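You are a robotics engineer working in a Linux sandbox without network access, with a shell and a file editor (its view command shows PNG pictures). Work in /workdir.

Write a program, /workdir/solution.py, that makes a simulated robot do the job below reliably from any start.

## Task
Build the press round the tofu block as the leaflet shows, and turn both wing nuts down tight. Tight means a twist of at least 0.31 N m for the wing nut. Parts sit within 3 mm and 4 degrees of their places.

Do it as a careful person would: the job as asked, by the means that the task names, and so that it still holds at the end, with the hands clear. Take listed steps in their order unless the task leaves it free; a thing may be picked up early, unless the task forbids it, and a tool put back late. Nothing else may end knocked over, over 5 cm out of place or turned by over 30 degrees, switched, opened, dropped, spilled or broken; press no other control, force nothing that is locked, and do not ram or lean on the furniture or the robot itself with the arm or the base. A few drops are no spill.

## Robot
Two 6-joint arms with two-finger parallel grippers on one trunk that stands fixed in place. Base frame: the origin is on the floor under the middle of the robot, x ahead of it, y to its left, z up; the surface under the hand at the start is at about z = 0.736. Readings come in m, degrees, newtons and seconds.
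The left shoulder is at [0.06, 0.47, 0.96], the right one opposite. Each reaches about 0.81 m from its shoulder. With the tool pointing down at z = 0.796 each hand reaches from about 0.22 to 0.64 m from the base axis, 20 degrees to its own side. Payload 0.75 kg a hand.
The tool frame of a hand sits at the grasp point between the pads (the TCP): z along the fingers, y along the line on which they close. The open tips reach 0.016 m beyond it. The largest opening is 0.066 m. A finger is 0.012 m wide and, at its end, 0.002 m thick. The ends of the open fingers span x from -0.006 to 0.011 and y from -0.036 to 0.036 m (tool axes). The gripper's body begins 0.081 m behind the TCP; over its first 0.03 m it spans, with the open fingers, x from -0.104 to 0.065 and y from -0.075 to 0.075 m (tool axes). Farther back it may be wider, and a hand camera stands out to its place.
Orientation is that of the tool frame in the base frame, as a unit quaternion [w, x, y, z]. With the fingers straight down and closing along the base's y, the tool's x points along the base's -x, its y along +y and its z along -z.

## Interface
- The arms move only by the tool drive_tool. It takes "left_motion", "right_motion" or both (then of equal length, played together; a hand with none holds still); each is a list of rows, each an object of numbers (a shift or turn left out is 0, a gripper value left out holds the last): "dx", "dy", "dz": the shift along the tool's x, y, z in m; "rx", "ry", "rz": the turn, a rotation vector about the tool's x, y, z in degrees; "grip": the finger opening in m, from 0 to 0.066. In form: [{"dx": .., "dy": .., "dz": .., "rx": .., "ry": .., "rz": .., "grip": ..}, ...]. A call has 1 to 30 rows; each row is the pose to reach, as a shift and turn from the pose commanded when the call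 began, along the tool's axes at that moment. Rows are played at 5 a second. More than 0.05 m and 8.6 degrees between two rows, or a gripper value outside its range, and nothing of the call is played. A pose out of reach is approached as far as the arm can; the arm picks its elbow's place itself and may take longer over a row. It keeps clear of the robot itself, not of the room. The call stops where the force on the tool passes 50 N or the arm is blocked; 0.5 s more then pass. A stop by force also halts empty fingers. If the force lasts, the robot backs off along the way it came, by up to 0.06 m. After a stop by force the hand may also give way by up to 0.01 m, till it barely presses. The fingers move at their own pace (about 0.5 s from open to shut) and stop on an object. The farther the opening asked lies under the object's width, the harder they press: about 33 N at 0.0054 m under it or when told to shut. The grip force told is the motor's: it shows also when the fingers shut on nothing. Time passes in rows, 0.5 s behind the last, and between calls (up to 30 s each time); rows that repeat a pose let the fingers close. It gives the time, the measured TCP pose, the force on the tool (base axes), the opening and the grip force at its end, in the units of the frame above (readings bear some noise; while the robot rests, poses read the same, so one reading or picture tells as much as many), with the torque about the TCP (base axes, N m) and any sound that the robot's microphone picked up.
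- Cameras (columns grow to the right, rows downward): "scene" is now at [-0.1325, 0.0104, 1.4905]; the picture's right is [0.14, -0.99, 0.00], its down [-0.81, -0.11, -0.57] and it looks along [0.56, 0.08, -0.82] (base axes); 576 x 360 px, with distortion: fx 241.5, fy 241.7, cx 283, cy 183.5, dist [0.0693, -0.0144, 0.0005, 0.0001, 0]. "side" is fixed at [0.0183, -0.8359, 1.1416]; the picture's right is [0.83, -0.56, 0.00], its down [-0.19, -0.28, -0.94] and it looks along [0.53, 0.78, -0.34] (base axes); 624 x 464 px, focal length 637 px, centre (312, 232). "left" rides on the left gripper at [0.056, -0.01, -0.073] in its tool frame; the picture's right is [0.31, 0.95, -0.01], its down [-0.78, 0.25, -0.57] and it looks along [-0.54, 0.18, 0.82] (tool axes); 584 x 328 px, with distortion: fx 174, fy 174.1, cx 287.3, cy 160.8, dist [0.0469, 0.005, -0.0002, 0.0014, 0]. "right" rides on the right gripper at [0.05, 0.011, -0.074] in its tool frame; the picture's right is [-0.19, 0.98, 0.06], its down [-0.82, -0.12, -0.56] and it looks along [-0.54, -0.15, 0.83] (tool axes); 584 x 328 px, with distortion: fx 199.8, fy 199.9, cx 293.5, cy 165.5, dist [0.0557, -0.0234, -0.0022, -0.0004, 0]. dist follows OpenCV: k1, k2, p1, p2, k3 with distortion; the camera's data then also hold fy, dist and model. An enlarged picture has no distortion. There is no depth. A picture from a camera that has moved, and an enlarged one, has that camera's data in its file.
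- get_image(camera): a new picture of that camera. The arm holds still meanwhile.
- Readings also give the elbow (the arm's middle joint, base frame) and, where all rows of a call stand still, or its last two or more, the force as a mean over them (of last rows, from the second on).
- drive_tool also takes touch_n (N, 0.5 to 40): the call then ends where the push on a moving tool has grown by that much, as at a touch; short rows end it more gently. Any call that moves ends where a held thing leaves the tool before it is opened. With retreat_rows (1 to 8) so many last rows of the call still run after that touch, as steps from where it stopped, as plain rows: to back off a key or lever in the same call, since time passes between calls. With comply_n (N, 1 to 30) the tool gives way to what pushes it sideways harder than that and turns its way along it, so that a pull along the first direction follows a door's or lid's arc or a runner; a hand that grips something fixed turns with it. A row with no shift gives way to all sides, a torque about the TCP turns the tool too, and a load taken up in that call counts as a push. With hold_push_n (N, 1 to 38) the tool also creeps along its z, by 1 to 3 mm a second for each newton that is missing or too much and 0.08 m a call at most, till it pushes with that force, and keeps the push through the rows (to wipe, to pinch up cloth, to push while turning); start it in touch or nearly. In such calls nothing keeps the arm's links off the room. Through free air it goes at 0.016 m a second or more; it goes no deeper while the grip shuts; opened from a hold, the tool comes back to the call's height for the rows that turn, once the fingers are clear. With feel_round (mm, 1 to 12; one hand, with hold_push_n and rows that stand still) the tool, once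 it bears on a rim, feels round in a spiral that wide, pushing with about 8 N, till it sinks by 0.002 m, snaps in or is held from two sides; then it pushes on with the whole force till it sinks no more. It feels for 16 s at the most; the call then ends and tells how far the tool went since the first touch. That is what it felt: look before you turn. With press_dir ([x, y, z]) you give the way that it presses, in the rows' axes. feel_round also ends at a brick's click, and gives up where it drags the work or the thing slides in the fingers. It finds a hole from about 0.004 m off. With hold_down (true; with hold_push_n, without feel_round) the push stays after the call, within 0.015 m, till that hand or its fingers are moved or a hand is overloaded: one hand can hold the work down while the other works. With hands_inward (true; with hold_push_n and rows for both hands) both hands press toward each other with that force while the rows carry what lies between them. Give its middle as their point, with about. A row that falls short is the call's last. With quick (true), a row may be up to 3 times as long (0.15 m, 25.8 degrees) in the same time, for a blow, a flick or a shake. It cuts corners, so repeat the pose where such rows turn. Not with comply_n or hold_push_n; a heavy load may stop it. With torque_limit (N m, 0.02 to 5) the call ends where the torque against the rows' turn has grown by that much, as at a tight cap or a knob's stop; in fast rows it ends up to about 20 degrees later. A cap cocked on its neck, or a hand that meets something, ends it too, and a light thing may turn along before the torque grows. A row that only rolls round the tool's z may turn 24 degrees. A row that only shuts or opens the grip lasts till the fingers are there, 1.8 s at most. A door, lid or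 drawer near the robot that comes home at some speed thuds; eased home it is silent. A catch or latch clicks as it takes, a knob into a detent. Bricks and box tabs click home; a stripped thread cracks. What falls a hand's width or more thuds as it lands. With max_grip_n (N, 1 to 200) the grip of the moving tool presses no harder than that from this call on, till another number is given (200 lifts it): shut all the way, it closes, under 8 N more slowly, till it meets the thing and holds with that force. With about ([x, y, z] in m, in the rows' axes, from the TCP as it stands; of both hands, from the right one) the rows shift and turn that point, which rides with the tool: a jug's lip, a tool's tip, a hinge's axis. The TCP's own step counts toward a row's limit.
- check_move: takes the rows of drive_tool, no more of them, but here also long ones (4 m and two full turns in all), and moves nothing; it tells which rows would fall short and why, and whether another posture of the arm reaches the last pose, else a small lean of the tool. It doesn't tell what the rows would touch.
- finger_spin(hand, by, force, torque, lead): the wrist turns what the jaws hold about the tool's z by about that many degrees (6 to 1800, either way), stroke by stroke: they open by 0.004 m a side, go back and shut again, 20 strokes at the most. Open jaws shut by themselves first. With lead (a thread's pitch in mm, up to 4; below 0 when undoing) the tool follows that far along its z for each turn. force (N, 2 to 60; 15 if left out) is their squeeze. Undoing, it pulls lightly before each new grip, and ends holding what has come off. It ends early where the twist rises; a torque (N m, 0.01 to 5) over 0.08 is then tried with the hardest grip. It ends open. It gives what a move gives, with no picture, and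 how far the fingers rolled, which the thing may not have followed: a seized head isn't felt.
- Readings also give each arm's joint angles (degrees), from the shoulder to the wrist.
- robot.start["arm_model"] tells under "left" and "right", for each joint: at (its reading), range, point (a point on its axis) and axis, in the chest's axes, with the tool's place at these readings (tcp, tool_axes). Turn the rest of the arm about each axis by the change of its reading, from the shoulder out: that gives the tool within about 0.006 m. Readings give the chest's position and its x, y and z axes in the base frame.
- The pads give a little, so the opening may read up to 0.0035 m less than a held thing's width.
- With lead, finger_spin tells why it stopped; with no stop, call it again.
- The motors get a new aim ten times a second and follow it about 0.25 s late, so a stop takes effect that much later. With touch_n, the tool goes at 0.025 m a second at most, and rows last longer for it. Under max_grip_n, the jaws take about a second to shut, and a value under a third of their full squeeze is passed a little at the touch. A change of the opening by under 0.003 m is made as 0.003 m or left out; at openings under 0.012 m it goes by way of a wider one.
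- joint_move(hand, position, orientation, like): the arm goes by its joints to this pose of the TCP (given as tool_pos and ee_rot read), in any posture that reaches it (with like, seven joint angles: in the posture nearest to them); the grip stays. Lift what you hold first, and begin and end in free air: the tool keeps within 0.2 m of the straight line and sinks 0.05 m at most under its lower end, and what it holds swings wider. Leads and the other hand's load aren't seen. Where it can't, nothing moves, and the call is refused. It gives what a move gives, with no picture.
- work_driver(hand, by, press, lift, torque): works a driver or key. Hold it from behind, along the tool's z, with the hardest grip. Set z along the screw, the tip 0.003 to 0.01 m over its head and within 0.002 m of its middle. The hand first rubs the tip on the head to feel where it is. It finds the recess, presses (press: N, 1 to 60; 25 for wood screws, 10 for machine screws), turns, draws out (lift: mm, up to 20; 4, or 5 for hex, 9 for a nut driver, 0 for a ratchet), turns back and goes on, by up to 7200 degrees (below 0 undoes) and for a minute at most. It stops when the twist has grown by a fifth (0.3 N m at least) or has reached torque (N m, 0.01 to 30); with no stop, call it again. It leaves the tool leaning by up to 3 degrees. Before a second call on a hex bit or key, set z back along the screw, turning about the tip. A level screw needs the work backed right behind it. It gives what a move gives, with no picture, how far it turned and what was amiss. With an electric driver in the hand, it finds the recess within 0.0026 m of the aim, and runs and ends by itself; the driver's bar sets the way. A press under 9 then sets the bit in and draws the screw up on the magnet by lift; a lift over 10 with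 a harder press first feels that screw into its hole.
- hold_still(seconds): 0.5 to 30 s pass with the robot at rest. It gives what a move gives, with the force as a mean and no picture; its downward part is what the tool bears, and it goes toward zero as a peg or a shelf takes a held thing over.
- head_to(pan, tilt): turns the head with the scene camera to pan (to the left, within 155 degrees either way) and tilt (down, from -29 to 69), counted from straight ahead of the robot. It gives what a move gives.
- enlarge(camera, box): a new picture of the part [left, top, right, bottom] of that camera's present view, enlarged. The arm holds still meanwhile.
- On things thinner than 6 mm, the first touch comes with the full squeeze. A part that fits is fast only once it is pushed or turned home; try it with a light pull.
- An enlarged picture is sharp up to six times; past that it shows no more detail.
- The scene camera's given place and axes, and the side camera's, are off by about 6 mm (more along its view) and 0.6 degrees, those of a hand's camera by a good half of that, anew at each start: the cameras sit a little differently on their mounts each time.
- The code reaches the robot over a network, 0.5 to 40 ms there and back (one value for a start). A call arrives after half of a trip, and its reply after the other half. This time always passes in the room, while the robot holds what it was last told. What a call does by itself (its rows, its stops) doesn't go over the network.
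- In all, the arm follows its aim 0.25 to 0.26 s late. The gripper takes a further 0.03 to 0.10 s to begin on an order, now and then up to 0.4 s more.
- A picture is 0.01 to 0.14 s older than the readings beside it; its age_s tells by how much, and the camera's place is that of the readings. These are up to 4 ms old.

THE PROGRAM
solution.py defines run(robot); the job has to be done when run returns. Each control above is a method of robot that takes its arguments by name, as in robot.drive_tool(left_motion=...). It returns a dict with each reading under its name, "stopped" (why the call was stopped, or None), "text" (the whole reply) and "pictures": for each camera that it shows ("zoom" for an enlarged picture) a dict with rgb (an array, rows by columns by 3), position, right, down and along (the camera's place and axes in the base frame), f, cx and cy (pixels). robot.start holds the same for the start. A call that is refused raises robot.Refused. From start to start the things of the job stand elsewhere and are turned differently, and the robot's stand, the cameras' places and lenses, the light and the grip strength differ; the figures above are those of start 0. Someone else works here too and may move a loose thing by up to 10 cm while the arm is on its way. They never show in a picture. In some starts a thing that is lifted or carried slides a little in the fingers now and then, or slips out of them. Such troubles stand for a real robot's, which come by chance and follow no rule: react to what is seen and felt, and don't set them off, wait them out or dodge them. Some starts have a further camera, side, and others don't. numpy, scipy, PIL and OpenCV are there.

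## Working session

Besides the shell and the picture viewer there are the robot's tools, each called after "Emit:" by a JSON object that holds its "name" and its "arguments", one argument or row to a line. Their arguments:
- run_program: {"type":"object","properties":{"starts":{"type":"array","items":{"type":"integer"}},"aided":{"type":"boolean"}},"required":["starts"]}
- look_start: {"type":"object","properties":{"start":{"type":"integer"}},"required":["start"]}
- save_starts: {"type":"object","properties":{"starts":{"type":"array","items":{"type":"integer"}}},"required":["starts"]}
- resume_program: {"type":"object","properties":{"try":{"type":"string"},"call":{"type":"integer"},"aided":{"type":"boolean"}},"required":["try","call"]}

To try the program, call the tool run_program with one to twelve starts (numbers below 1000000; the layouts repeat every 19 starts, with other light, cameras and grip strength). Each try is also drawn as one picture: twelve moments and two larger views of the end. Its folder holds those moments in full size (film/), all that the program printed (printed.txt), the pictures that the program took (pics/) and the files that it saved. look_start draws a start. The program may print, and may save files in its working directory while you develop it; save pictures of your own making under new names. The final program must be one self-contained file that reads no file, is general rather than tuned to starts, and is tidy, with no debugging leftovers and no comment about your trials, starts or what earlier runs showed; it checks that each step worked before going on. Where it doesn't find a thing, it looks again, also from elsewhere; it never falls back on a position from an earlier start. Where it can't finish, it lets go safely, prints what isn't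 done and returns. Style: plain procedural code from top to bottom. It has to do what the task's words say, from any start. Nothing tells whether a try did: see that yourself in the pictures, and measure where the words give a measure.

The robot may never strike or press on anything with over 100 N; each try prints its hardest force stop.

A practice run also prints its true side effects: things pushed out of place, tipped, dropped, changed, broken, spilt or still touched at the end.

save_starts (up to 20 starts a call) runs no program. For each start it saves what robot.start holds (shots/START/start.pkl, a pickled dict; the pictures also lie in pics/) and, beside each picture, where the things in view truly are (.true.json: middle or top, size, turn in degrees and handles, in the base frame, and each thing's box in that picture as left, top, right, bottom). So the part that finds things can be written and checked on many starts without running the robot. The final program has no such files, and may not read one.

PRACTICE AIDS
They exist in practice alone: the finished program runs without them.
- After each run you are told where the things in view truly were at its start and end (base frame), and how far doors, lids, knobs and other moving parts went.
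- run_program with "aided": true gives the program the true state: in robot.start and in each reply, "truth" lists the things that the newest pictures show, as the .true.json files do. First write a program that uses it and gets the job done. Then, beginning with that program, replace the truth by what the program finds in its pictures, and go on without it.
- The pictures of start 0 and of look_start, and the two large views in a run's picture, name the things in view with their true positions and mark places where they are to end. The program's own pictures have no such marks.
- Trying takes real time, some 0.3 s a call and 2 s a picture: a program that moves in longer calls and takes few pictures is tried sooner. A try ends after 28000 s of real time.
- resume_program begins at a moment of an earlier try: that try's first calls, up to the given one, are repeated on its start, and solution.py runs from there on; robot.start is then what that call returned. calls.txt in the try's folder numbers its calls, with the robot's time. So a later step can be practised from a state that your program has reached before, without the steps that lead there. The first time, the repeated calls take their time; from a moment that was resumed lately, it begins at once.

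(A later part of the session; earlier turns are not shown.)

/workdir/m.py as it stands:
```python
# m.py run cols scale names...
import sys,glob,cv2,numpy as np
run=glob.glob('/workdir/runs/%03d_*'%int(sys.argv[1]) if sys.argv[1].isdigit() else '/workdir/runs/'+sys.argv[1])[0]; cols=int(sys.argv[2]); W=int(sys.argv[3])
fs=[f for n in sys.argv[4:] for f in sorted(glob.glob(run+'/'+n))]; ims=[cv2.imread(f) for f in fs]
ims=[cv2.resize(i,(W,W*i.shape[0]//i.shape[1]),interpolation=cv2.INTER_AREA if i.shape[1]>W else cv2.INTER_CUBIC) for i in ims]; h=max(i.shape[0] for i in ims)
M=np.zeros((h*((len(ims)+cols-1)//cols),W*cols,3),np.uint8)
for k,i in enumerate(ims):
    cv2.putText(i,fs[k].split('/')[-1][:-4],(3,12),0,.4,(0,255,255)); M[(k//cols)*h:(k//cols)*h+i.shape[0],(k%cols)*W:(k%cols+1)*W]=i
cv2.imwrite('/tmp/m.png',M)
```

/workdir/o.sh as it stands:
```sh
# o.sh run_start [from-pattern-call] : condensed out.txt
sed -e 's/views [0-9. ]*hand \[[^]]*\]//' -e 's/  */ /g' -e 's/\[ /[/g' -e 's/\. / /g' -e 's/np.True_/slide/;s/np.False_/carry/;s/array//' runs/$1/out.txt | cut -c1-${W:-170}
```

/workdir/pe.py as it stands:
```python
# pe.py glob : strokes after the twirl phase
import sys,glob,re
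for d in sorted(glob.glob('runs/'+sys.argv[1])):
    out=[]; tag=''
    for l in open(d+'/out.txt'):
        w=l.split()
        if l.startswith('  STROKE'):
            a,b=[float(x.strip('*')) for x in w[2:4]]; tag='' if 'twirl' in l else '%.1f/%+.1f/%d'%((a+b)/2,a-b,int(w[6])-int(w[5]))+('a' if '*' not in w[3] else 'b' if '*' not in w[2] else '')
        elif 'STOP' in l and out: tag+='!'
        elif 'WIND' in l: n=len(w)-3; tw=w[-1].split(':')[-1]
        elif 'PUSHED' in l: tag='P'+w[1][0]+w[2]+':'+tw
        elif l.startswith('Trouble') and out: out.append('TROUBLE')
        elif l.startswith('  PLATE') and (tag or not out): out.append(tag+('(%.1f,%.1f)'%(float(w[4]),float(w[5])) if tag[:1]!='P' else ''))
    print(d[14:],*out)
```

Emit:
{"name": "run_program", "arguments": {
  "starts": [96,102,118,133,134,135,136,137,138,139,140,141],
  "aided": true
}}

```text
start 96: the program ran to its end; ended at 2134 s after 1422 calls; force stops 0; side effects: none; picture: runs/035_start96/film.png
truly, at the start (base frame, m): press base middle [0.482, -0.063, 0.823], turned -101.0 degrees; tofu block middle [0.67, -0.082, 0.774], turned 102.0 degrees; narrow side board middle [0.451, 0.187, 0.759], turned -87.0 degrees; narrow side board middle [0.527, 0.252, 0.759], turned -100.0 degrees; wide end board middle [0.526, -0.24, 0.77], turned 2.0 degrees; wide end board middle [0.466, -0.296, 0.77], turned -13.0 degrees; wide side board middle [0.583, 0.189, 0.77], turned -97.0 degrees; wide side board middle [0.638, 0.149, 0.77], turned -90.0 degrees; narrow end board middle [0.516, -0.34, 0.759], turned 10.0 degrees; narrow end board middle [0.614, -0.387, 0.759], turned -6.0 degrees; pressing plate middle [0.646, -0.292, 0.766], turned -105.0 degrees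; cross bar middle [0.721, 0.155, 0.758], turned -95.0 degrees; press collar middle [0.642, 0.281, 0.753], turned -95.0 degrees; press collar middle [0.728, 0.327, 0.753], turned -49.0 degrees; wing nut middle [0.702, -0.362, 0.759], turned -64.0 degrees; wing nut middle [0.614, -0.439, 0.759], turned -96.0 degrees
truly, at the end (base frame, m): press base middle [0.345, -0.027, 0.823], turned -93.0 degrees; tofu block middle [0.345, -0.028, 0.797], turned 87.0 degrees; narrow side board middle [0.308, -0.026, 0.783], turned -93.0 degrees; narrow side board middle [0.383, -0.03, 0.783], turned 87.0 degrees; wide end board middle [0.341, -0.1, 0.793], turned 177.0 degrees; wide end board middle [0.349, 0.044, 0.793], turned 177.0 degrees; wide side board middle [0.308, -0.026, 0.815], turned -93.0 degrees; wide side board middle [0.383, -0.03, 0.815], turned -93.0 degrees; narrow end board middle [0.341, -0.1, 0.826], turned -3.0 degrees; narrow end board middle [0.35, 0.045, 0.826], turned -3.0 degrees; pressing plate middle [0.345, -0.029, 0.836], turned -93.0 degrees; cross bar middle [0.346, -0.028, 0.864], turned -93.0 degrees; press collar middle [0.352, 0.084, 0.879], turned 41.0 degrees; press collar middle [0.339, -0.138, 0.879], turned -117.0 degrees; wing nut middle [0.351, 0.084, 0.895], turned 6.0 degrees; wing nut middle [0.339, -0.138, 0.895], turned 5.0 degrees
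   TRUE yaw -93.0 t 1.5 ns 1.1 ns 1.2 we 0.7 we 1.4 ws 1.4 ws 1.1 ne 0.6 ne 1.3 p !(2.0 0.1 -2.4 0) b !(0.9 1.1 -2.2 0) c 2.1 c 1.7 n !(0.3 0.2 -2.5 0) n 1.6
built 15 real 2720 Trouble: stopped in row 11 (left hand): the held thing left the tool;  The press is built and both nuts are tight.

start 102: the program ran to its end; ended at 2083 s after 1416 calls; force stops 0; side effects: none; picture: runs/035_start102/film.png
truly, at the start (base frame, m): press base middle [0.473, -0.073, 0.821], turned -100.0 degrees; tofu block middle [0.612, -0.112, 0.774], turned 95.0 degrees; narrow side board middle [0.437, 0.186, 0.76], turned -99.0 degrees; narrow side board middle [0.495, 0.2, 0.76], turned -97.0 degrees; wide end board middle [0.421, -0.241, 0.77], turned 6.0 degrees; wide end board middle [0.402, -0.306, 0.77], turned 1.0 degrees; wide side board middle [0.592, 0.159, 0.77], turned -87.0 degrees; wide side board middle [0.641, 0.218, 0.77], turned -103.0 degrees; narrow end board middle [0.526, -0.349, 0.76], turned -6.0 degrees; narrow end board middle [0.473, -0.385, 0.76], turned -18.0 degrees; pressing plate middle [0.634, -0.302, 0.767], turned -76.0 degrees; cross bar middle [0.701, 0.199, 0.759], turned -99.0 degrees; press collar middle [0.472, 0.353, 0.755], turned -101.0 degrees; press collar middle [0.57, 0.356, 0.755], turned -139.0 degrees; wing nut middle [0.587, -0.478, 0.76], turned -12.0 degrees; wing nut middle [0.644, -0.466, 0.76], turned -103.0 degrees
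truly, at the end (base frame, m): press base middle [0.35, -0.026, 0.821], turned -97.0 degrees; tofu block middle [0.352, -0.025, 0.797], turned 84.0 degrees; narrow side board middle [0.315, -0.022, 0.782], turned 84.0 degrees; narrow side board middle [0.387, -0.03, 0.782], turned -97.0 degrees; wide end board middle [0.358, 0.043, 0.793], turned 174.0 degrees; wide end board middle [0.343, -0.095, 0.793], turned 174.0 degrees; wide side board middle [0.387, -0.03, 0.814], turned -97.0 degrees; wide side board middle [0.315, -0.022, 0.814], turned -96.0 degrees; narrow end board middle [0.358, 0.043, 0.824], turned -6.0 degrees; narrow end board middle [0.343, -0.095, 0.824], turned -6.0 degrees; pressing plate middle [0.351, -0.027, 0.835], turned 84.0 degrees; cross bar middle [0.35, -0.027, 0.861], turned -96.0 degrees; press collar middle [0.337, -0.132, 0.876], turned -27.0 degrees; press collar middle [0.363, 0.079, 0.876], turned -142.0 degrees; wing nut middle [0.338, -0.132, 0.891], turned 168.0 degrees; wing nut middle [0.363, 0.08, 0.891], turned 169.0 degrees
   TRUE yaw -97.0 t 2.2 ns 0.8 ns 1.4 we 0.5 we 1.5 ws 1.2 ws 1.2 ne 0.9 ne 1.7 p 1.5 b 1.2 c 0.3 c 1.0 n 1.2 n 0.6
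built 15 real 2723 The press is built and both nuts are tight.

start 118: the program ran to its end; ended at 2317 s after 1556 calls; force stops 0; side effects: none; picture: runs/035_start118/film.png
truly, at the start (base frame, m): press base middle [0.491, -0.061, 0.813], turned -93.0 degrees; tofu block middle [0.642, -0.031, 0.765], turned 88.0 degrees; narrow side board middle [0.466, 0.24, 0.751], turned -112.0 degrees; narrow side board middle [0.513, 0.211, 0.751], turned -95.0 degrees; wide end board middle [0.564, -0.236, 0.761], turned 4.0 degrees; wide end board middle [0.568, -0.28, 0.761], turned 6.0 degrees; wide side board middle [0.568, 0.262, 0.761], turned -84.0 degrees; wide side board middle [0.631, 0.193, 0.761], turned -78.0 degrees; narrow end board middle [0.552, -0.323, 0.751], turned -2.0 degrees; narrow end board middle [0.489, -0.382, 0.751], turned -48.0 degrees; pressing plate middle [0.738, -0.262, 0.758], turned -89.0 degrees; cross bar middle [0.687, 0.246, 0.75], turned -89.0 degrees; press collar middle [0.643, 0.396, 0.745], turned -65.0 degrees; press collar middle [0.485, 0.42, 0.745], turned -80.0 degrees; wing nut middle [0.57, -0.41, 0.751], turned -38.0 degrees; wing nut middle [0.671, -0.285, 0.751], turned -39.0 degrees
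truly, at the end (base frame, m): press base middle [0.357, -0.029, 0.813], turned -93.0 degrees; tofu block middle [0.355, -0.029, 0.789], turned 87.0 degrees; narrow side board middle [0.32, -0.027, 0.774], turned 87.0 degrees; narrow side board middle [0.393, -0.031, 0.774], turned 87.0 degrees; wide end board middle [0.353, -0.1, 0.784], turned 177.0 degrees; wide end board middle [0.36, 0.041, 0.784], turned -3.0 degrees; wide side board middle [0.32, -0.028, 0.805], turned -93.0 degrees; wide side board middle [0.393, -0.031, 0.805], turned -93.0 degrees; narrow end board middle [0.36, 0.041, 0.816], turned -3.0 degrees; narrow end board middle [0.353, -0.1, 0.816], turned -3.0 degrees; pressing plate middle [0.356, -0.029, 0.828], turned -92.0 degrees; cross bar middle [0.356, -0.029, 0.855], turned -92.0 degrees; press collar middle [0.352, -0.138, 0.87], turned 160.0 degrees; press collar middle [0.362, 0.079, 0.87], turned -155.0 degrees; wing nut middle [0.352, -0.137, 0.885], turned -170.0 degrees; wing nut middle [0.362, 0.08, 0.885], turned 23.0 degrees
   TRUE yaw -93.0 t 2.0 ns 0.6 ns 0.4 we 0.7 we 0.8 ws 1.0 ws 0.8 ne 1.1 ne 1.0 p 1.1 b 1.0 c 1.0 c 0.7 n 0.8 n 1.1
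built 15 real 2994 Trouble: the narrow side sits badly in the fingers. Trouble: the fingers did not get round the dish. The press is built and both nuts are tight.

start 133: the program ran to its end; ended at 2493 s after 1692 calls; force stops 0; side effects: none; picture: runs/035_start133/film.png
truly, at the start (base frame, m): press base middle [0.459, -0.061, 0.808], turned -88.0 degrees; tofu block middle [0.627, -0.06, 0.761], turned 99.0 degrees; narrow side board middle [0.411, 0.181, 0.747], turned -97.0 degrees; narrow side board middle [0.48, 0.214, 0.747], turned -110.0 degrees; wide end board middle [0.433, -0.247, 0.757], turned 7.0 degrees; wide end board middle [0.39, -0.29, 0.757], turned -25.0 degrees; wide side board middle [0.57, 0.168, 0.757], turned -94.0 degrees; wide side board middle [0.616, 0.169, 0.757], turned -90.0 degrees; narrow end board middle [0.426, -0.342, 0.747], turned 5.0 degrees; narrow end board middle [0.474, -0.399, 0.747], turned -6.0 degrees; pressing plate middle [0.624, -0.236, 0.754], turned -63.0 degrees; cross bar middle [0.69, 0.232, 0.746], turned -107.0 degrees; press collar middle [0.517, 0.362, 0.742], turned -59.0 degrees; press collar middle [0.544, 0.313, 0.742], turned -84.0 degrees; wing nut middle [0.487, -0.465, 0.747], turned -88.0 degrees; wing nut middle [0.627, -0.422, 0.747], turned -55.0 degrees
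truly, at the end (base frame, m): press base middle [0.341, -0.026, 0.808], turned -96.0 degrees; tofu block middle [0.342, -0.026, 0.783], turned 84.0 degrees; narrow side board middle [0.377, -0.03, 0.769], turned -96.0 degrees; narrow side board middle [0.305, -0.022, 0.769], turned 84.0 degrees; wide end board middle [0.334, -0.095, 0.78], turned 174.0 degrees; wide end board middle [0.349, 0.043, 0.78], turned -6.0 degrees; wide side board middle [0.306, -0.022, 0.8], turned -96.0 degrees; wide side board middle [0.377, -0.03, 0.8], turned -96.0 degrees; narrow end board middle [0.335, -0.095, 0.811], turned -6.0 degrees; narrow end board middle [0.348, 0.043, 0.811], turned -6.0 degrees; pressing plate middle [0.341, -0.026, 0.82], turned -96.0 degrees; cross bar middle [0.34, -0.025, 0.847], turned -96.0 degrees; press collar middle [0.353, 0.079, 0.861], turned 24.0 degrees; press collar middle [0.33, -0.132, 0.861], turned -61.0 degrees; wing nut middle [0.33, -0.132, 0.876], turned 26.0 degrees; wing nut middle [0.352, 0.08, 0.877], turned -48.0 degrees
   TRUE yaw -96.0 t 1.3 ns 0.6 ns 0.6 we 0.5 we 0.9 ws 1.2 ws 0.7 ne 1.3 ne 0.4 p 2.0 b !(-0.9 -1.1 -2.1 0) c 2.0 c 1.7 n 2.0 n 2.0
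built 15 real 3306 Trouble: the narrow side sits badly in the fingers. Trouble: the narrow side does not sit down in its place. The press is built and both nuts are tight.

start 134: the program ran to its end; ended at 2399 s after 1639 calls; force stops 0; side effects: none; picture: runs/035_start134/film.png
truly, at the start (base frame, m): press base middle [0.482, -0.063, 0.823], turned -101.0 degrees; tofu block middle [0.67, -0.082, 0.774], turned 102.0 degrees; narrow side board middle [0.451, 0.187, 0.759], turned -87.0 degrees; narrow side board middle [0.527, 0.252, 0.759], turned -100.0 degrees; wide end board middle [0.526, -0.24, 0.77], turned 2.0 degrees; wide end board middle [0.466, -0.296, 0.77], turned -13.0 degrees; wide side board middle [0.583, 0.189, 0.77], turned -97.0 degrees; wide side board middle [0.638, 0.149, 0.77], turned -90.0 degrees; narrow end board middle [0.516, -0.34, 0.759], turned 10.0 degrees; narrow end board middle [0.614, -0.387, 0.759], turned -6.0 degrees; pressing plate middle [0.646, -0.292, 0.766], turned -105.0 degrees; cross bar middle [0.721, 0.155, 0.758], turned -95.0 degrees; press collar middle [0.642, 0.281, 0.753], turned -95.0 degrees; press collar middle [0.728, 0.327, 0.753], turned -49.0 degrees; wing nut middle [0.702, -0.362, 0.759], turned -64.0 degrees; wing nut middle [0.614, -0.439, 0.759], turned -96.0 degrees
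truly, at the end (base frame, m): press base middle [0.343, -0.028, 0.823], turned -95.0 degrees; tofu block middle [0.343, -0.028, 0.797], turned 85.0 degrees; narrow side board middle [0.305, -0.025, 0.783], turned -95.0 degrees; narrow side board middle [0.381, -0.032, 0.783], turned -95.0 degrees; wide end board middle [0.336, -0.101, 0.793], turned 174.0 degrees; wide end board middle [0.35, 0.044, 0.793], turned 175.0 degrees; wide side board middle [0.381, -0.032, 0.815], turned -96.0 degrees; wide side board middle [0.305, -0.025, 0.815], turned -95.0 degrees; narrow end board middle [0.336, -0.101, 0.826], turned -6.0 degrees; narrow end board middle [0.35, 0.044, 0.826], turned -5.0 degrees; pressing plate middle [0.344, -0.029, 0.836], turned -96.0 degrees; cross bar middle [0.343, -0.029, 0.864], turned -95.0 degrees; press collar middle [0.353, 0.083, 0.879], turned -53.0 degrees; press collar middle [0.333, -0.139, 0.879], turned -113.0 degrees; wing nut middle [0.353, 0.083, 0.895], turned -41.0 degrees; wing nut middle [0.333, -0.139, 0.896], turned 106.0 degrees
   TRUE yaw -95.0 t 1.1 ns 0.7 ns 1.0 we 1.1 we 0.7 ws 0.9 ws 0.6 ne 1.1 ne 0.7 p !(0.9 1.1 -2.4 -1) b !(1.0 0.1 -2.2 0) c !(-0.1 0.3 -2.6 0) c 1.6 n !(-0.1 0.3 -2.4 -0) n 1.5
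built 15 real 3084 The press is built and both nuts are tight.

start 135: the program ran to its end; ended at 2092 s after 1490 calls; force stops 0; side effects: none; picture: runs/035_start135/film.png
truly, at the start (base frame, m): press base middle [0.456, -0.023, 0.799], turned -90.0 degrees; tofu block middle [0.61, -0.089, 0.756], turned 83.0 degrees; narrow side board middle [0.397, 0.241, 0.743], turned -80.0 degrees; narrow side board middle [0.499, 0.255, 0.743], turned -100.0 degrees; wide end board middle [0.379, -0.238, 0.752], turned -19.0 degrees; wide end board middle [0.491, -0.262, 0.752], turned 12.0 degrees; wide side board middle [0.57, 0.228, 0.752], turned -77.0 degrees; wide side board middle [0.633, 0.193, 0.752], turned -93.0 degrees; narrow end board middle [0.497, -0.348, 0.743], turned -9.0 degrees; narrow end board middle [0.37, -0.39, 0.743], turned 21.0 degrees; pressing plate middle [0.618, -0.271, 0.749], turned -92.0 degrees; cross bar middle [0.667, 0.14, 0.742], turned -96.0 degrees; press collar middle [0.486, 0.398, 0.738], turned -73.0 degrees; press collar middle [0.675, 0.36, 0.738], turned -86.0 degrees; wing nut middle [0.47, -0.447, 0.743], turned -65.0 degrees; wing nut middle [0.753, -0.348, 0.743], turned -31.0 degrees
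truly, at the end (base frame, m): press base middle [0.353, -0.032, 0.799], turned -94.0 degrees; tofu block middle [0.352, -0.032, 0.777], turned 86.0 degrees; narrow side board middle [0.387, -0.035, 0.764], turned -94.0 degrees; narrow side board middle [0.319, -0.03, 0.764], turned -94.0 degrees; wide end board middle [0.358, 0.032, 0.773], turned -4.0 degrees; wide end board middle [0.348, -0.096, 0.773], turned -5.0 degrees; wide side board middle [0.32, -0.029, 0.793], turned -94.0 degrees; wide side board middle [0.387, -0.034, 0.793], turned -94.0 degrees; narrow end board middle [0.348, -0.096, 0.802], turned -5.0 degrees; narrow end board middle [0.359, 0.033, 0.802], turned 176.0 degrees; pressing plate middle [0.353, -0.032, 0.813], turned -94.0 degrees; cross bar middle [0.354, -0.032, 0.838], turned -94.0 degrees; press collar middle [0.361, 0.066, 0.851], turned -75.0 degrees; press collar middle [0.347, -0.131, 0.851], turned -92.0 degrees; wing nut middle [0.346, -0.131, 0.866], turned -122.0 degrees; wing nut middle [0.36, 0.066, 0.866], turned 70.0 degrees
   TRUE yaw -94.0 t 1.0 ns 1.0 ns 0.8 we 0.6 we 0.6 ws 1.0 ws 0.7 ne 0.7 ne 1.7 p 0.5 b 1.0 c 1.5 c 1.1 n 0.3 n 1.0
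built 15 real 2811 Trouble: the narrow end is not where it was. The press is built and both nuts are tight.

start 136: the program ran to its end; ended at 2277 s after 1513 calls; force stops 0; side effects: none; picture: runs/035_start136/film.png
truly, at the start (base frame, m): press base middle [0.497, 0.027, 0.818], turned -94.0 degrees; tofu block middle [0.661, 0.044, 0.772], turned -98.0 degrees; narrow side board middle [0.38, 0.29, 0.758], turned -133.0 degrees; narrow side board middle [0.496, 0.26, 0.758], turned -65.0 degrees; wide end board middle [0.472, -0.18, 0.768], turned 16.0 degrees; wide end board middle [0.542, -0.22, 0.768], turned 3.0 degrees; wide side board middle [0.551, 0.288, 0.768], turned -78.0 degrees; wide side board middle [0.599, 0.251, 0.768], turned -86.0 degrees; narrow end board middle [0.521, -0.27, 0.758], turned 18.0 degrees; narrow end board middle [0.445, -0.324, 0.758], turned -7.0 degrees; pressing plate middle [0.708, -0.196, 0.765], turned -101.0 degrees; cross bar middle [0.687, 0.328, 0.757], turned -98.0 degrees; press collar middle [0.531, 0.491, 0.753], turned -78.0 degrees; press collar middle [0.447, 0.453, 0.753], turned -108.0 degrees; wing nut middle [0.562, -0.353, 0.758], turned -30.0 degrees; wing nut middle [0.69, -0.345, 0.758], turned -39.0 degrees
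truly, at the end (base frame, m): press base middle [0.352, -0.03, 0.818], turned -91.0 degrees; tofu block middle [0.351, -0.032, 0.795], turned -91.0 degrees; narrow side board middle [0.315, -0.03, 0.78], turned -90.0 degrees; narrow side board middle [0.387, -0.03, 0.78], turned -91.0 degrees; wide end board middle [0.351, -0.099, 0.791], turned -180.0 degrees; wide end board middle [0.352, 0.039, 0.791], turned 0.0 degrees; wide side board middle [0.315, -0.03, 0.811], turned -90.0 degrees; wide side board middle [0.387, -0.03, 0.811], turned -90.0 degrees; narrow end board middle [0.351, 0.039, 0.821], turned 0.0 degrees; narrow end board middle [0.351, -0.099, 0.821], turned 0.0 degrees; pressing plate middle [0.352, -0.031, 0.833], turned -91.0 degrees; cross bar middle [0.352, -0.031, 0.859], turned -91.0 degrees; press collar middle [0.35, -0.137, 0.874], turned -71.0 degrees; press collar middle [0.354, 0.075, 0.874], turned 179.0 degrees; wing nut middle [0.35, -0.136, 0.889], turned 0.0 degrees; wing nut middle [0.353, 0.076, 0.889], turned 56.0 degrees
   TRUE yaw -91.0 t !(2.0 -1.0 -0.7 0) ns 1.7 ns 1.0 we 0.7 we 1.4 ws 1.3 ws 1.1 ne 2.3 ne 0.7 p 1.2 b 1.2 c 1.4 c 1.2 n 0.5 n 1.0
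built 15 real 2883 Trouble: the dish is not where it was. The press is built and both nuts are tight.

start 137: the program ran to its end; ended at 2168 s after 1499 calls; force stops 0; side effects: none; picture: runs/035_start137/film.png
truly, at the start (base frame, m): press base middle [0.491, -0.061, 0.813], turned -93.0 degrees; tofu block middle [0.642, -0.031, 0.765], turned 88.0 degrees; narrow side board middle [0.466, 0.24, 0.751], turned -112.0 degrees; narrow side board middle [0.513, 0.211, 0.751], turned -95.0 degrees; wide end board middle [0.564, -0.236, 0.761], turned 4.0 degrees; wide end board middle [0.568, -0.28, 0.761], turned 6.0 degrees; wide side board middle [0.568, 0.262, 0.761], turned -84.0 degrees; wide side board middle [0.631, 0.193, 0.761], turned -78.0 degrees; narrow end board middle [0.552, -0.323, 0.751], turned -2.0 degrees; narrow end board middle [0.489, -0.382, 0.751], turned -48.0 degrees; pressing plate middle [0.738, -0.262, 0.758], turned -89.0 degrees; cross bar middle [0.687, 0.246, 0.75], turned -89.0 degrees; press collar middle [0.643, 0.396, 0.745], turned -65.0 degrees; press collar middle [0.485, 0.42, 0.745], turned -80.0 degrees; wing nut middle [0.57, -0.41, 0.751], turned -38.0 degrees; wing nut middle [0.671, -0.285, 0.751], turned -39.0 degrees
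truly, at the end (base frame, m): press base middle [0.346, -0.028, 0.813], turned -97.0 degrees; tofu block middle [0.344, -0.027, 0.789], turned 84.0 degrees; narrow side board middle [0.309, -0.024, 0.774], turned 83.0 degrees; narrow side board middle [0.382, -0.032, 0.774], turned -97.0 degrees; wide end board middle [0.338, -0.098, 0.784], turned 173.0 degrees; wide end board middle [0.354, 0.042, 0.784], turned -7.0 degrees; wide side board middle [0.31, -0.024, 0.805], turned -97.0 degrees; wide side board middle [0.383, -0.032, 0.805], turned -97.0 degrees; narrow end board middle [0.355, 0.042, 0.816], turned -7.0 degrees; narrow end board middle [0.338, -0.098, 0.816], turned -6.0 degrees; pressing plate middle [0.346, -0.028, 0.828], turned -96.0 degrees; cross bar middle [0.345, -0.027, 0.855], turned -97.0 degrees; press collar middle [0.333, -0.136, 0.87], turned -39.0 degrees; press collar middle [0.359, 0.08, 0.87], turned -158.0 degrees; wing nut middle [0.333, -0.136, 0.885], turned -174.0 degrees; wing nut middle [0.358, 0.08, 0.885], turned -169.0 degrees
   TRUE yaw -97.0 t 2.3 ns 0.9 ns 0.6 we 0.6 we 0.6 ws 0.8 ws 0.7 ne 0.8 ne 0.9 p 0.4 b 1.5 c 0.5 c 0.5 n 0.3 n 1.3
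built 15 real 2899 Trouble: the nut is not where it was. Not done: the tofu is 3 mm off its place.

start 138: the program ran to its end; ended at 1004 s after 628 calls; force stops 0; side effects: none; picture: runs/035_start138/film.png
truly, at the start (base frame, m): press base middle [0.457, -0.027, 0.807], turned -102.0 degrees; tofu block middle [0.629, -0.054, 0.761], turned 79.0 degrees; narrow side board middle [0.449, 0.251, 0.748], turned -90.0 degrees; narrow side board middle [0.5, 0.235, 0.748], turned -97.0 degrees; wide end board middle [0.418, -0.238, 0.758], turned 8.0 degrees; wide end board middle [0.562, -0.21, 0.758], turned 35.0 degrees; wide side board middle [0.564, 0.235, 0.758], turned -93.0 degrees; wide side board middle [0.617, 0.264, 0.758], turned -96.0 degrees; narrow end board middle [0.62, -0.274, 0.748], turned 52.0 degrees; narrow end board middle [0.435, -0.309, 0.748], turned -41.0 degrees; pressing plate middle [0.719, -0.206, 0.755], turned -66.0 degrees; cross bar middle [0.676, 0.197, 0.747], turned -92.0 degrees; press collar middle [0.629, 0.376, 0.742], turned -103.0 degrees; press collar middle [0.526, 0.378, 0.742], turned -56.0 degrees; wing nut middle [0.55, -0.43, 0.748], turned -32.0 degrees; wing nut middle [0.763, -0.367, 0.748], turned -60.0 degrees
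truly, at the end (base frame, m): press base middle [0.352, -0.033, 0.807], turned -90.0 degrees; tofu block middle [0.352, -0.033, 0.784], turned 91.0 degrees; narrow side board middle [0.315, -0.035, 0.77], turned 90.0 degrees; narrow side board middle [0.386, -0.035, 0.77], turned -89.0 degrees; wide end board middle [0.35, 0.033, 0.78], turned -180.0 degrees; wide end board middle [0.351, -0.103, 0.78], turned -180.0 degrees; wide side board middle [0.315, -0.036, 0.8], turned -90.0 degrees; wide side board middle [0.386, -0.035, 0.8], turned -90.0 degrees; narrow end board middle [0.351, -0.104, 0.81], turned -180.0 degrees; narrow end board middle [0.35, 0.032, 0.811], turned 0.0 degrees; pressing plate middle [0.351, -0.036, 0.821], turned -89.0 degrees; cross bar middle [0.676, 0.197, 0.747], turned -92.0 degrees; press collar middle [0.629, 0.376, 0.742], turned -103.0 degrees; press collar middle [0.526, 0.378, 0.742], turned -56.0 degrees; wing nut middle [0.55, -0.43, 0.748], turned -32.0 degrees; wing nut middle [0.763, -0.367, 0.748], turned -60.0 degrees
   TRUE yaw -90.0 t 0.7 ns !(2.0 -2.0 0.7 0) ns !(2.0 -1.0 0.7 1) we !(1.8 -2.0 0.7 0) we !(2.2 -1.0 0.7 0) ws !(3.0 -1.6 0.5 0) ws !(2.0 -1.4 0.5 0) ne !(3.2 -1.0 0.3 0) ne !(2.8 -2.0 0.3 0) p !(3.0 -1.0 0.2 1)
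built 10 real 1240 Trouble: the press is not where it was. Trouble: the press is not where it was. Trouble: the press is not where it was. Trouble: the press is not where it was. Trouble: the press is not where it was. Trouble: the press is not where it was. Not done: bar, collar, nut, dish, tightening, the dish is not back in

start 139: the program ran to its end; ended at 2360 s after 1617 calls; force stops 0; side effects: none; picture: runs/035_start139/film.png
truly, at the start (base frame, m): press base middle [0.492, -0.068, 0.813], turned -80.0 degrees; tofu block middle [0.644, -0.077, 0.768], turned 92.0 degrees; narrow side board middle [0.442, 0.191, 0.754], turned -94.0 degrees; narrow side board middle [0.483, 0.218, 0.754], turned -99.0 degrees; wide end board middle [0.514, -0.218, 0.764], turned 3.0 degrees; wide end board middle [0.474, -0.263, 0.764], turned -23.0 degrees; wide side board middle [0.57, 0.241, 0.764], turned -98.0 degrees; wide side board middle [0.63, 0.201, 0.764], turned -87.0 degrees; narrow end board middle [0.511, -0.34, 0.754], turned -13.0 degrees; narrow end board middle [0.5, -0.404, 0.754], turned -3.0 degrees; pressing plate middle [0.638, -0.274, 0.761], turned -71.0 degrees; cross bar middle [0.699, 0.21, 0.753], turned -80.0 degrees; press collar middle [0.499, 0.366, 0.749], turned -82.0 degrees; press collar middle [0.57, 0.377, 0.749], turned -82.0 degrees; wing nut middle [0.647, -0.468, 0.754], turned -97.0 degrees; wing nut middle [0.575, -0.435, 0.754], turned -98.0 degrees
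truly, at the end (base frame, m): press base middle [0.35, -0.026, 0.813], turned -93.0 degrees; tofu block middle [0.35, -0.026, 0.79], turned 87.0 degrees; narrow side board middle [0.384, -0.028, 0.776], turned -93.0 degrees; narrow side board middle [0.314, -0.024, 0.776], turned -93.0 degrees; wide end board middle [0.346, -0.093, 0.786], turned 177.0 degrees; wide end board middle [0.352, 0.041, 0.786], turned 177.0 degrees; wide side board middle [0.315, -0.024, 0.806], turned -93.0 degrees; wide side board middle [0.384, -0.028, 0.806], turned -93.0 degrees; narrow end board middle [0.353, 0.041, 0.816], turned -3.0 degrees; narrow end board middle [0.346, -0.093, 0.816], turned -3.0 degrees; pressing plate middle [0.35, -0.026, 0.826], turned 87.0 degrees; cross bar middle [0.349, -0.024, 0.852], turned -93.0 degrees; press collar middle [0.344, -0.127, 0.866], turned 107.0 degrees; press collar middle [0.355, 0.077, 0.866], turned -41.0 degrees; wing nut middle [0.355, 0.077, 0.881], turned 143.0 degrees; wing nut middle [0.345, -0.128, 0.881], turned -35.0 degrees
   TRUE yaw -93.0 t 0.1 ns 0.6 ns 1.5 we 0.6 we 1.5 ws 0.2 ws 0.9 ne 0.6 ne 0.6 p 0.8 b !(-1.9 -1.1 -0.7 0) c 1.9 c 0.9 n 0.9 n 1.0
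built 15 real 3007 Trouble: the wide end does not go into its place. Trouble: stopped in row 7 (left hand): the held thing left the tool; t Trouble: the bar has been moved. Not done: the tofu is 3 mm off its place.

start 140: the program ran to its end; ended at 2358 s after 1621 calls; force stops 0; side effects: none; picture: runs/035_start140/film.png
truly, at the start (base frame, m): press base middle [0.473, -0.073, 0.821], turned -100.0 degrees; tofu block middle [0.612, -0.112, 0.774], turned 95.0 degrees; narrow side board middle [0.437, 0.186, 0.76], turned -99.0 degrees; narrow side board middle [0.495, 0.2, 0.76], turned -97.0 degrees; wide end board middle [0.421, -0.241, 0.77], turned 6.0 degrees; wide end board middle [0.402, -0.306, 0.77], turned 1.0 degrees; wide side board middle [0.592, 0.159, 0.77], turned -87.0 degrees; wide side board middle [0.641, 0.218, 0.77], turned -103.0 degrees; narrow end board middle [0.526, -0.349, 0.76], turned -6.0 degrees; narrow end board middle [0.473, -0.385, 0.76], turned -18.0 degrees; pressing plate middle [0.634, -0.302, 0.767], turned -76.0 degrees; cross bar middle [0.701, 0.199, 0.759], turned -99.0 degrees; press collar middle [0.472, 0.353, 0.755], turned -101.0 degrees; press collar middle [0.57, 0.356, 0.755], turned -139.0 degrees; wing nut middle [0.587, -0.478, 0.76], turned -12.0 degrees; wing nut middle [0.644, -0.466, 0.76], turned -103.0 degrees
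truly, at the end (base frame, m): press base middle [0.35, -0.035, 0.821], turned -95.0 degrees; tofu block middle [0.35, -0.035, 0.797], turned 85.0 degrees; narrow side board middle [0.314, -0.033, 0.782], turned 85.0 degrees; narrow side board middle [0.386, -0.039, 0.782], turned -95.0 degrees; wide end board middle [0.356, 0.033, 0.793], turned 175.0 degrees; wide end board middle [0.344, -0.105, 0.793], turned -5.0 degrees; wide side board middle [0.314, -0.032, 0.814], turned -95.0 degrees; wide side board middle [0.386, -0.038, 0.814], turned -95.0 degrees; narrow end board middle [0.356, 0.034, 0.824], turned -5.0 degrees; narrow end board middle [0.344, -0.104, 0.824], turned -5.0 degrees; pressing plate middle [0.35, -0.036, 0.835], turned -95.0 degrees; cross bar middle [0.35, -0.037, 0.862], turned -95.0 degrees; press collar middle [0.341, -0.142, 0.876], turned 105.0 degrees; press collar middle [0.359, 0.07, 0.876], turned 163.0 degrees; wing nut middle [0.341, -0.141, 0.892], turned -86.0 degrees; wing nut middle [0.359, 0.071, 0.892], turned -75.0 degrees
   TRUE yaw -95.0 t 0.1 ns 1.2 ns 0.9 we 1.1 we 1.0 ws 0.6 ws 0.6 ne 0.8 ne 0.8 p 1.2 b 2.1 c 0.9 c 1.2 n 0.6 n 0.6
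built 15 real 3081 Trouble: the wide side sits badly in the fingers. Trouble: the narrow end sits badly in the fingers. The press is built and both nuts are tight.

start 141: the program ran to its end; ended at 2104 s after 1422 calls; force stops 0; side effects: none; picture: runs/035_start141/film.png
truly, at the start (base frame, m): press base middle [0.545, -0.009, 0.8], turned -105.0 degrees; tofu block middle [0.671, -0.09, 0.755], turned -92.0 degrees; narrow side board middle [0.426, 0.132, 0.741], turned -86.0 degrees; narrow side board middle [0.527, 0.234, 0.741], turned -97.0 degrees; wide end board middle [0.505, -0.188, 0.751], turned 21.0 degrees; wide end board middle [0.496, -0.27, 0.751], turned 41.0 degrees; wide side board middle [0.581, 0.231, 0.751], turned -101.0 degrees; wide side board middle [0.636, 0.224, 0.751], turned -90.0 degrees; narrow end board middle [0.509, -0.355, 0.741], turned -15.0 degrees; narrow end board middle [0.551, -0.439, 0.741], turned -6.0 degrees; pressing plate middle [0.676, -0.277, 0.748], turned -48.0 degrees; cross bar middle [0.702, 0.211, 0.74], turned -84.0 degrees; press collar middle [0.571, 0.357, 0.736], turned -44.0 degrees; press collar middle [0.524, 0.392, 0.736], turned -72.0 degrees; wing nut middle [0.727, -0.431, 0.741], turned -76.0 degrees; wing nut middle [0.655, -0.441, 0.741], turned -82.0 degrees
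truly, at the end (base frame, m): press base middle [0.355, -0.033, 0.8], turned -92.0 degrees; tofu block middle [0.355, -0.034, 0.777], turned -91.0 degrees; narrow side board middle [0.389, -0.034, 0.763], turned 88.0 degrees; narrow side board middle [0.319, -0.033, 0.763], turned -92.0 degrees; wide end board middle [0.357, 0.034, 0.773], turned -2.0 degrees; wide end board middle [0.352, -0.101, 0.773], turned 178.0 degrees; wide side board middle [0.319, -0.033, 0.793], turned -92.0 degrees; wide side board middle [0.389, -0.035, 0.793], turned -92.0 degrees; narrow end board middle [0.352, -0.101, 0.803], turned -2.0 degrees; narrow end board middle [0.357, 0.033, 0.803], turned -2.0 degrees; pressing plate middle [0.354, -0.035, 0.814], turned 88.0 degrees; cross bar middle [0.354, -0.034, 0.84], turned -92.0 degrees; press collar middle [0.352, -0.137, 0.854], turned 164.0 degrees; press collar middle [0.358, 0.07, 0.854], turned -75.0 degrees; wing nut middle [0.358, 0.07, 0.869], turned -124.0 degrees; wing nut middle [0.352, -0.136, 0.869], turned -129.0 degrees
   TRUE yaw -92.0 t 1.0 ns 0.7 ns 1.8 we 0.3 we 1.2 ws 1.6 ws 1.2 ne 1.2 ne 1.0 p 2.2 b 1.4 c 1.2 c 0.6 n 0.6 n 0.6
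built 15 real 2717 The press is built and both nuts are tight.
```

```bash
cd /workdir; W=200 ./o.sh 035_start138 | grep -E "INSPECT|TRUE|Trouble|PLACED|look base|review|DOUBT" | head -50; python pe.py '035*' | cut -c1-330
```

```text
 review
 TRUE yaw -102.0
 [38] look base m 0.97/380 moved [-0 0.1 0 0 0 0.1]
 [43] look base m 0.96/249 moved [-0 -1.4 0 0 0 -0.2]
 [52] look base m 0.97/232 moved [0.2 0.1 0 0 0 -0.1]
 TRUE yaw -90.0
 INSPECT
 review
 PLACED tofu [0 -0 -0.3 -0.4 -1.4 0.3]
 TRUE yaw -90.0 t 1.2
 INSPECT t 0.93 [-0.6 0.2 0.3]
 PLACED narrow side [1.2 -0.4 -0.4 -0.5 -0.8 0.1]
 TRUE yaw -90.0 t 1.2 ns 0.7
 INSPECT t 0.91 [-0.3 0.2 0.3] ns 0.94 [0.8 -0.4 0.3]
 PLACED narrow side [-0 -0.4 0.5 -0.1 -0.8 -0.2]
 TRUE yaw -90.0 t 1.2 ns 1.6 ns 0.7
 INSPECT t 0.87 [-0.1 0.2 0.2] ns 0.94 [0.9 -0.4 0.3] ns 1.00 [0.1 -0.4 -0.1]
 PLACED narrow side [0.1 0.1 -0.4 -0.5 -1 -0 ]
 DOUBT narrow side 0.758787602147772 104
 INSPECT t 0.91 [-0.8 0.2 0.1] ns 0.76 [-0.2 0.1 0.2] ns 1.00 [0.1 -0.4 -0.1]
 PLACED wide end [-0.1 0.4 -0.3 -0.2 -0.5 0.1]
 TRUE yaw -90.0 t 1.2 ns 1.2 ns 1.2 we 0.8
 DOUBT narrow side 0.6965676903722559 87
 INSPECT t 0.89 [-0.7 0.2 0.2] ns 0.70 [0.1 0.8 0.3] ns 0.98 [-0.3 0.6 -0.3] wd 0.95 [-0.3 0.4 -0 ]
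 PLACED wide end [0.6 1.9 0.7 0.8 0.7 0.2]
 TRUE yaw -90.0 t 1.2 ns 1.6 ns 1.2 we 1.4 we 1.1
 INSPECT t 0.92 [-0.9 0.2 0.5] ns 0.84 [1 0.9 -0.5] ns 0.98 [0.1 1.4 -0.6] wd 0.96 [-0.3 0.7 -0.5] wd 0.94 [1.1 1.8 -0.7]
 PLACED wide side [-0.2 -0.9 0.4 -0.1 0.4 -0.2]
 TRUE yaw -90.0 t 1.2 ns !(2.0 -1.0 0.7 0) ns 0.7 we 1.5 we 1.4 ws 2.2
 INSPECT t 0.99 [-0.7 0.1 0.4] ns 0.80 [0.8 0.3 -0.1] ns 0.92 [-0.1 -0.9 -0.3] wd 0.98 [0.2 -0.5 0.9] wd 0.96 [0.3 -0.2 0.9] wd 0.97 [0.3 -1.2 0 ]
 PLACED wide side [-0.9 -0.6 0.3 -0.3 -0.1 0.1]
 TRUE yaw -90.0 t 1.2 ns !(1.0 -2.0 0.7 1) ns 1.3 we 2.3 we 1.8 ws 2.0 ws 1.5
 INSPECT t 1.00 [-1 0.2 0.3] ns 0.93 [-0.2 0.1 0.1] ns 0.95 [-1.2 -0.8 0 ] wd 0.99 [-0.9 -0.7 0.1] wd 0.99 [-1.1 -0.3 0.2] wd 0.98 [-0.8 -0.7 0.1] wd 0.98 [-1 -0.5 0.2]
 PLACED narrow end [-0.3 0.1 0.2 1.2 -0.5 0.3]
 TRUE yaw -90.0 t 1.2 ns 1.6 ns 0.7 we 2.3 we 0.8 ws 1.3 ws 1.5 ne 0.4
 INSPECT t 1.00 [-1 0.2 0.3] ns 0.89 [-0.1 0.4 0 ] ns 0.93 [-0.7 -0.2 0.2] wd 0.95 [0 -0.9 -0.5] wd 0.97 [-1 -0.1 0.1] wd 0.97 [-0.3 -0.2 0.3] wd 0.99 [-0.3 0.2 0.5] ne 0.98 [-0.1 -0.3 0.2]
 PLACED narrow end [0.2 -0.4 -0.2 -1.5 -0.3 0.5]
 TRUE yaw -90.0 t 1.2 ns 1.2 ns 0.7 we 1.3 we 0.8 ws 0.8 ws 1.2 ne 0.4 ne 1.1
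 INSPECT t 0.99 [-1 0.1 0.3] ns 0.90 [-0.2 0.5 0.4] ns 0.91 [-0.2 0.1 0 ] wd 0.98 [0.2 -0.7 -0.7] wd 0.94 [-0.2 0.4 -0.4] wd 0.95 [0.2 0.2 0.1] wd 0.99 [0.4 0.4 0.2] ne 0.99 [0.1 -0 0 ] ne 0.92 [0.4 0
 review plate 0.98 [6.3 -0.6 5.7] dish 0.91 [2.3 -1 0.2]
 review plate 0.98 [-1.4 -0.7 0.9]
 PLACED plate [0.5 -0.9 -0.9 0 -0 0.1]
 TRUE yaw -90.0 t 0.7 ns !(2.0 -2.0 0.7 0) ns !(2.0 -1.0 0.7 1) we !(1.8 -2.0 0.7 0) we !(2.2 -1.0 0.7 0) ws !(3.0 -1.6 0.5 0) ws !(2.0 -1.4 0.5 0) ne !(3.2 -1.0 0.3 0) ne !(2.8 -2.0 0.3 0) p !(3.0 -1
Trouble: the press is not where it was.
 review dish 0.91 [0.2 2 -0.2]
Trouble: the press is not where it was.
 review
Trouble: the press is not where it was.
 review
Trouble: the press is not where it was.
102 (-0.3,-1.7) 1.7/+0.3/-9(-0.7,-1.2) 1.2/-0.1/0(-0.2,-1.2) 0.5/-0.2/-1(-0.7,-1.2) -0.2/-0.4/0!(-0.1,-1.2) Pr5:0.99 Pl6:0.92 Pr1:0.95 Pl1:1.02
118 (0.1,-0.3) 1.7/+0.3/-190(-0.8,0.7) 1.4/-0.0/-187b(0.1,-0.2) 1.4/+1.2/-6a(-0.7,-0.7) 1.2/+0.6/-187!(-0.0,-0.3) Pr47:0.07 Pl33:1.00 0.5/+0.1/-200a!(-0.6,0.1) Pr1:0.91 Pl1:0.95 Pr1:0.97
133 (0.1,-0.2) 1.7/-0.3/-179(0.2,-0.8) 1.2/-0.7/-173b(0.2,-0.6) 1.2/+0.3/7(-0.1,-0.6) 0.4/-0.1/5(0.0,0.0) -0.4/-0.3/7(0.1,0.2) -1.1/-0.3/7(-0.0,0.1) -1.7/-0.6/6!(0.1,1.4) Pr45:0.09 Pl1:1.05 -1.9/-0.5/-36a!(-0.0,-0.7) Pr43:0.53 Pr15:0.91 Pl-0:0.94 Pr1:0.91
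134 (0.1,0.0) 1.6/+0.0/-190(0.3,-0.6) 1.3/-0.3/-185(0.3,-0.8) 0.6/-0.5/-185(-0.7,-1.2) -0.0/-0.6/-185b(-1.4,-1.4) -0.3/+0.2/-5(-1.2,-0.8) -1.0/-0.1/-5!(-2.1,-0.3) Pl49:0.12 Pr1:1.11 -1.5/+0.1/42b(-1.3,0.1) -1.4/+0.1/104b!(-1.5,-0.9) Pl3:0.88 Pr2:0.88 Pl0:0.87
135 (0.5,-0.6) 1.6/+0.0/-9(0.4,-0.1) 1.3/-0.1/4(0.5,0.0) 0.7/-0.2/1(0.6,-0.1) 0.2/-0.2/2!(0.5,-0.2) Pr41:0.91 Pl32:0.90 Pr4:1.00 Pl1:0.93
136 (0.7,-0.3) 1.5/-0.3/-170(0.8,-0.1) 0.9/-0.3/-171(0.9,-0.0) 0.3/-0.5/-172(-0.2,-0.5) -0.4/-0.5/-172b!(-0.7,-0.8) Pl-0:0.88 -0.1/+0.1/-45a!(-0.5,-0.1) Pr-1:0.92 Pl0:0.88 Pr-0:0.91
137 (0.7,-1.0) 1.5/+0.4/-15(0.6,-0.8) 1.1/+0.2/-4(0.8,-0.8) 0.5/+0.2/-6!(0.6,-0.9) Pr46:0.10 Pl41:0.68 0.1/-0.2/-9a!(-0.4,-1.1) Pl1:0.89 Pr2:0.94 Pr1:0.87 Pl2:0.88
138
139 (0.1,-0.7) 1.8/-0.2/181(-0.3,-0.4) 1.2/-0.2/182(-0.5,-0.4) 0.5/-0.3/182(-0.2,-0.3) -0.2/-0.2/181a!(-0.1,-0.6) Pr5:0.88 0.3/-0.6/145b!(0.3,-0.6) Pl4:0.93 Pr1:1.00 Pl0:1.19
140 (0.4,-0.3) 1.6/-0.5/-186b(0.5,0.1) 1.4/-0.2/-64a(0.1,-0.6) 1.3/-0.6/-178b(0.2,-0.4) 1.0/-0.1/2(0.1,-0.1) 0.3/-0.0/1!(-0.1,-0.1) Pr46:0.06 Pl36:0.90 -0.1/+0.2/-7a!(-0.6,-0.5) Pr1:0.88 Pl2:0.89 Pr1:0.95
141 (-1.1,0.6) 1.7/+0.6/183a(-1.3,0.6) 1.6/+0.4/70a(-1.3,0.8) 1.4/-0.2/-109b(-1.1,0.7) 1.4/+0.1/11(-1.7,0.5) 0.6/+0.1/9!(-1.1,0.6) Pr39:0.87 Pl24:0.91 Pr1:0.94 Pl3:0.90
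96 (0.1,-0.3) 1.7/+0.0/-190(0.4,-0.7) 1.4/-0.2/-188(0.4,-0.9) 0.8/-0.2/-187(0.2,-0.5) 0.0/-0.3/-188(-0.8,-0.1) -0.6/-0.5/-187b(-1.9,-0.5) -0.9/+0.3/-6!(-1.5,-1.4) Pr1:0.92 Pl2:0.97 Pl0:1.00 Pr1:1.05
```

```bash
cd /workdir; n=$(grep -n "PLACED plate" runs/035_start138/out.txt | head -1 | cut -d: -f1); W=170 ./o.sh 035_start138 | sed -n "$((n-42)),$((n+6))p"; tail -5 runs/035_start138/calls.txt | cut -c1-200; ls runs/035_start138/pics | tail -4
```

```text
 aim (0, 0, 66, 0) 0.0
 [560] look plate m 0.97/268 moved [0.1 0 -0.2 0.2 0.1 0.1]
 centre [-0 -1 0.1 0.1 0.2 0.1] 1.0
 [563] look plate m 0.91/265 moved [-0.1 -0.1 0.1 -0.1 0.1 0 ]
 centre [1 -0.9 -1.4 -0.2 0.3 0 ] 1.4
 centre [1.3 -0.7 -2.2 -0.1 0.1 -0.1] 1.5
 centre [-0.2 -1 -2.4 -0.2 0.6 -0.2] 1.4
 centre [-0.3 -1.1 -1.5 -0.3 0.6 -0.2] 1.6
 centre [1.4 1.1 -1.2 0.3 0.1 -0.1] 1.9
 centre [0.4 -0.6 -1.4 -0.1 0.4 -0.1] 0.7
 centre [-0 -1.2 -1.5 -0.3 0.5 -0.1] 1.5
 centre [0.4 0.3 -1.3 0.1 0.5 -0.2] 0.4
 sink 17.7 [-0.5 -1.9 17.1 -0.6 0.8 -0.2]
 sink 15.5 [-0.4 -1.5 16.1 -0.6 0.7 -0.1]
 sink 13.3 [0.5 -0.8 15.9 -0.3 0.5 -0.3]
 sink 11.1 [0.9 -0.6 15.9 -0.2 0.5 -0.3]
 rub [1 -0.9 15.5 -0.4 0.4 -0.2]
 centre [0.4 -1.1 2.1 -0.2 0.3 -0.2] 1.3
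 centre [0.9 -0.3 1.8 0.1 0.2 -0.2] 1.0
 centre [0.9 -0.3 1.8 0.1 0.2 -0.2] 1.0
 centre [0.9 -0.4 1.8 0 0.2 -0.2] 1.0
 centre [0.9 -0.4 1.8 0 0.2 -0.2] 1.0
 centre [0.9 -0.4 1.8 0 0.2 -0.2] 1.0
 centre [0.9 -0.3 1.8 0.1 0.2 -0.2] 1.0
 centre [0.9 -0.3 1.8 0.1 0.2 -0.2] 1.0
 sink 18.0 [0.7 -0.3 18.3 -0.1 0.3 -0.2]
 sink 15.8 [1.2 0.6 17.9 0.2 0.1 -0.2]
 sink 13.6 [-0.1 -1 14.4 -0.4 0.6 -0.2]
 sink 11.4 [-0.6 -1.6 11.2 -0.7 0.8 -0.2]
 sink 9.2 [-0.4 -1.3 9 -0.7 0.8 -0.2]
 sink 7.0 [0.3 -0.6 7.4 -0.5 0.7 -0.2]
 sink 4.8 [0.5 0.1 4.9 -0.5 0.7 -0.2]
 centre [0.7 0.5 4.9 -0.5 0.7 -0.2] 0.5
 sink 2.7 [-0.2 -1 2.2 -1 0.9 -0.1]
 sink 0.5 [1.4 1 3.4 -0.1 0.3 -0.1]
 sink -1.7 [-2.1 -4.3 -3 -1.2 1 -0 ]
 [597] look plate m 0.94/178 moved [-0.2 0.1 0.6 1 -0.7 -0.1]
 centre [-2.4 -1.8 -2.4 -0.2 0.3 -0.1] 3.3
 centre [-1.9 -1 -3 -0 0.1 -0.1] 2.3
 centre [-0.4 -0.4 -3.5 0.2 -0.3 0.1] 0.4
 opened 39.4
 [604] look plate m 0.96/263 moved [0.9 -0.3 2.6 -0.2 0.2 0.1]
 PLACED plate [0.5 -0.9 -0.9 0 -0 0.1]
 TRUE yaw -90.0 t 0.7 ns !(2.0 -2.0 0.7 0) ns !(2.0 -1.0 0.7 1) we !(1.8 -2.0 0.7 0) we !(2.2 -1.0 0.7 0) ws !(3.0 -1.6 0.5 0) ws !(2.0 -1.4 0.5 0) ne !(3.2 -1.0 0.3 0) n
 checkpoint 605
Trouble: the press is not where it was.
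 review dish 0.91 [0.2 2 -0.2]
Trouble: the press is not where it was.
 review
624 1002.7 s enlarge
625 1002.8 s enlarge
626 1002.8 s enlarge
627 1003.6 s enlarge
628 1004.1 s get_image
671_zoom.json
671_zoom.png
672_scene.json
672_scene.png
```

```bash
cd /workdir && cat dev.py | head -60; grep -n "^60[4-9]\|^61[0-2]" runs/035_start138/calls.txt; python m.py 035_start138 2 780 'look597_1.jpg' 'look604_1.jpg' 'look604_0.jpg' 'pics/671_zoom.png'
```

```text
import pickle, numpy as np, json, glob, os
from PIL import Image
def loadlog(run):
    out=[]
    with open(f'{run}/log.pkl','rb') as f:
        while True:
            try: out.append(pickle.load(f))
            except EOFError: break
    return out
def loadpic(path):
    p=json.load(open(path.replace('.png','.json')))
    p={k:(np.array(v) if isinstance(v,list) else v) for k,v in p.items()}
    p['rgb']=np.array(Image.open(path).convert('RGB')); return p
import cv2
def loadsrc(*names):
    G={}
    exec(compile(''.join(open(f).read() for f in sorted(glob.glob('/workdir/src/*.py')) if not names or os.path.basename(f)[0] in names),'SRC','exec'),G)
    return G
NAME={'press base':'base','tofu block':'tofu','narrow side board':'narrow side','wide side board':'wide side','narrow end board':'narrow end','wide end board':'wide end','pressing plate':'plate','cross bar':'bar','press collar':'collar','wing nut':'nut'}
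def overlay(G,view,bodies,others=(),up=2,crop=None):
    im=cv2.resize(view['rgb'],None,fx=up,fy=up,interpolation=cv2.INTER_CUBIC)
    s=G['visible_samples'](view,list(bodies),list(others)+view.get('hiding',[]),4)
    for p,c in zip(s['pixel'],s['crease']):
        q=((p+0.5)*up-0.5).round().astype(int)
        im[max(q[1],0):q[1]+1+(up>1),max(q[0],0):q[0]+1+(up>1)]=(0,255,255) if c else (255,0,255)
    return im
def montage(ims,cols,path):
    h=max(i.shape[0] for i in ims); w=max(i.shape[1] for i in ims)
    M=np.zeros((h*((len(ims)+cols-1)//cols),w*cols,3),np.uint8)
    for k,i in enumerate(ims): M[(k//cols)*h:(k//cols)*h+i.shape[0],(k%cols)*w:(k%cols)*w+i.shape[1]]=i
    Image.fromarray(M).save(path)
604:604 990.1 s enlarge
605:605 990.4 s get_image
606:606 996.6 s drive_tool
607:607 996.6 s enlarge
608:608 997.1 s enlarge
609:609 997.1 s enlarge
610:610 997.2 s enlarge
611:611 998.0 s enlarge
612:612 998.5 s enlarge
```

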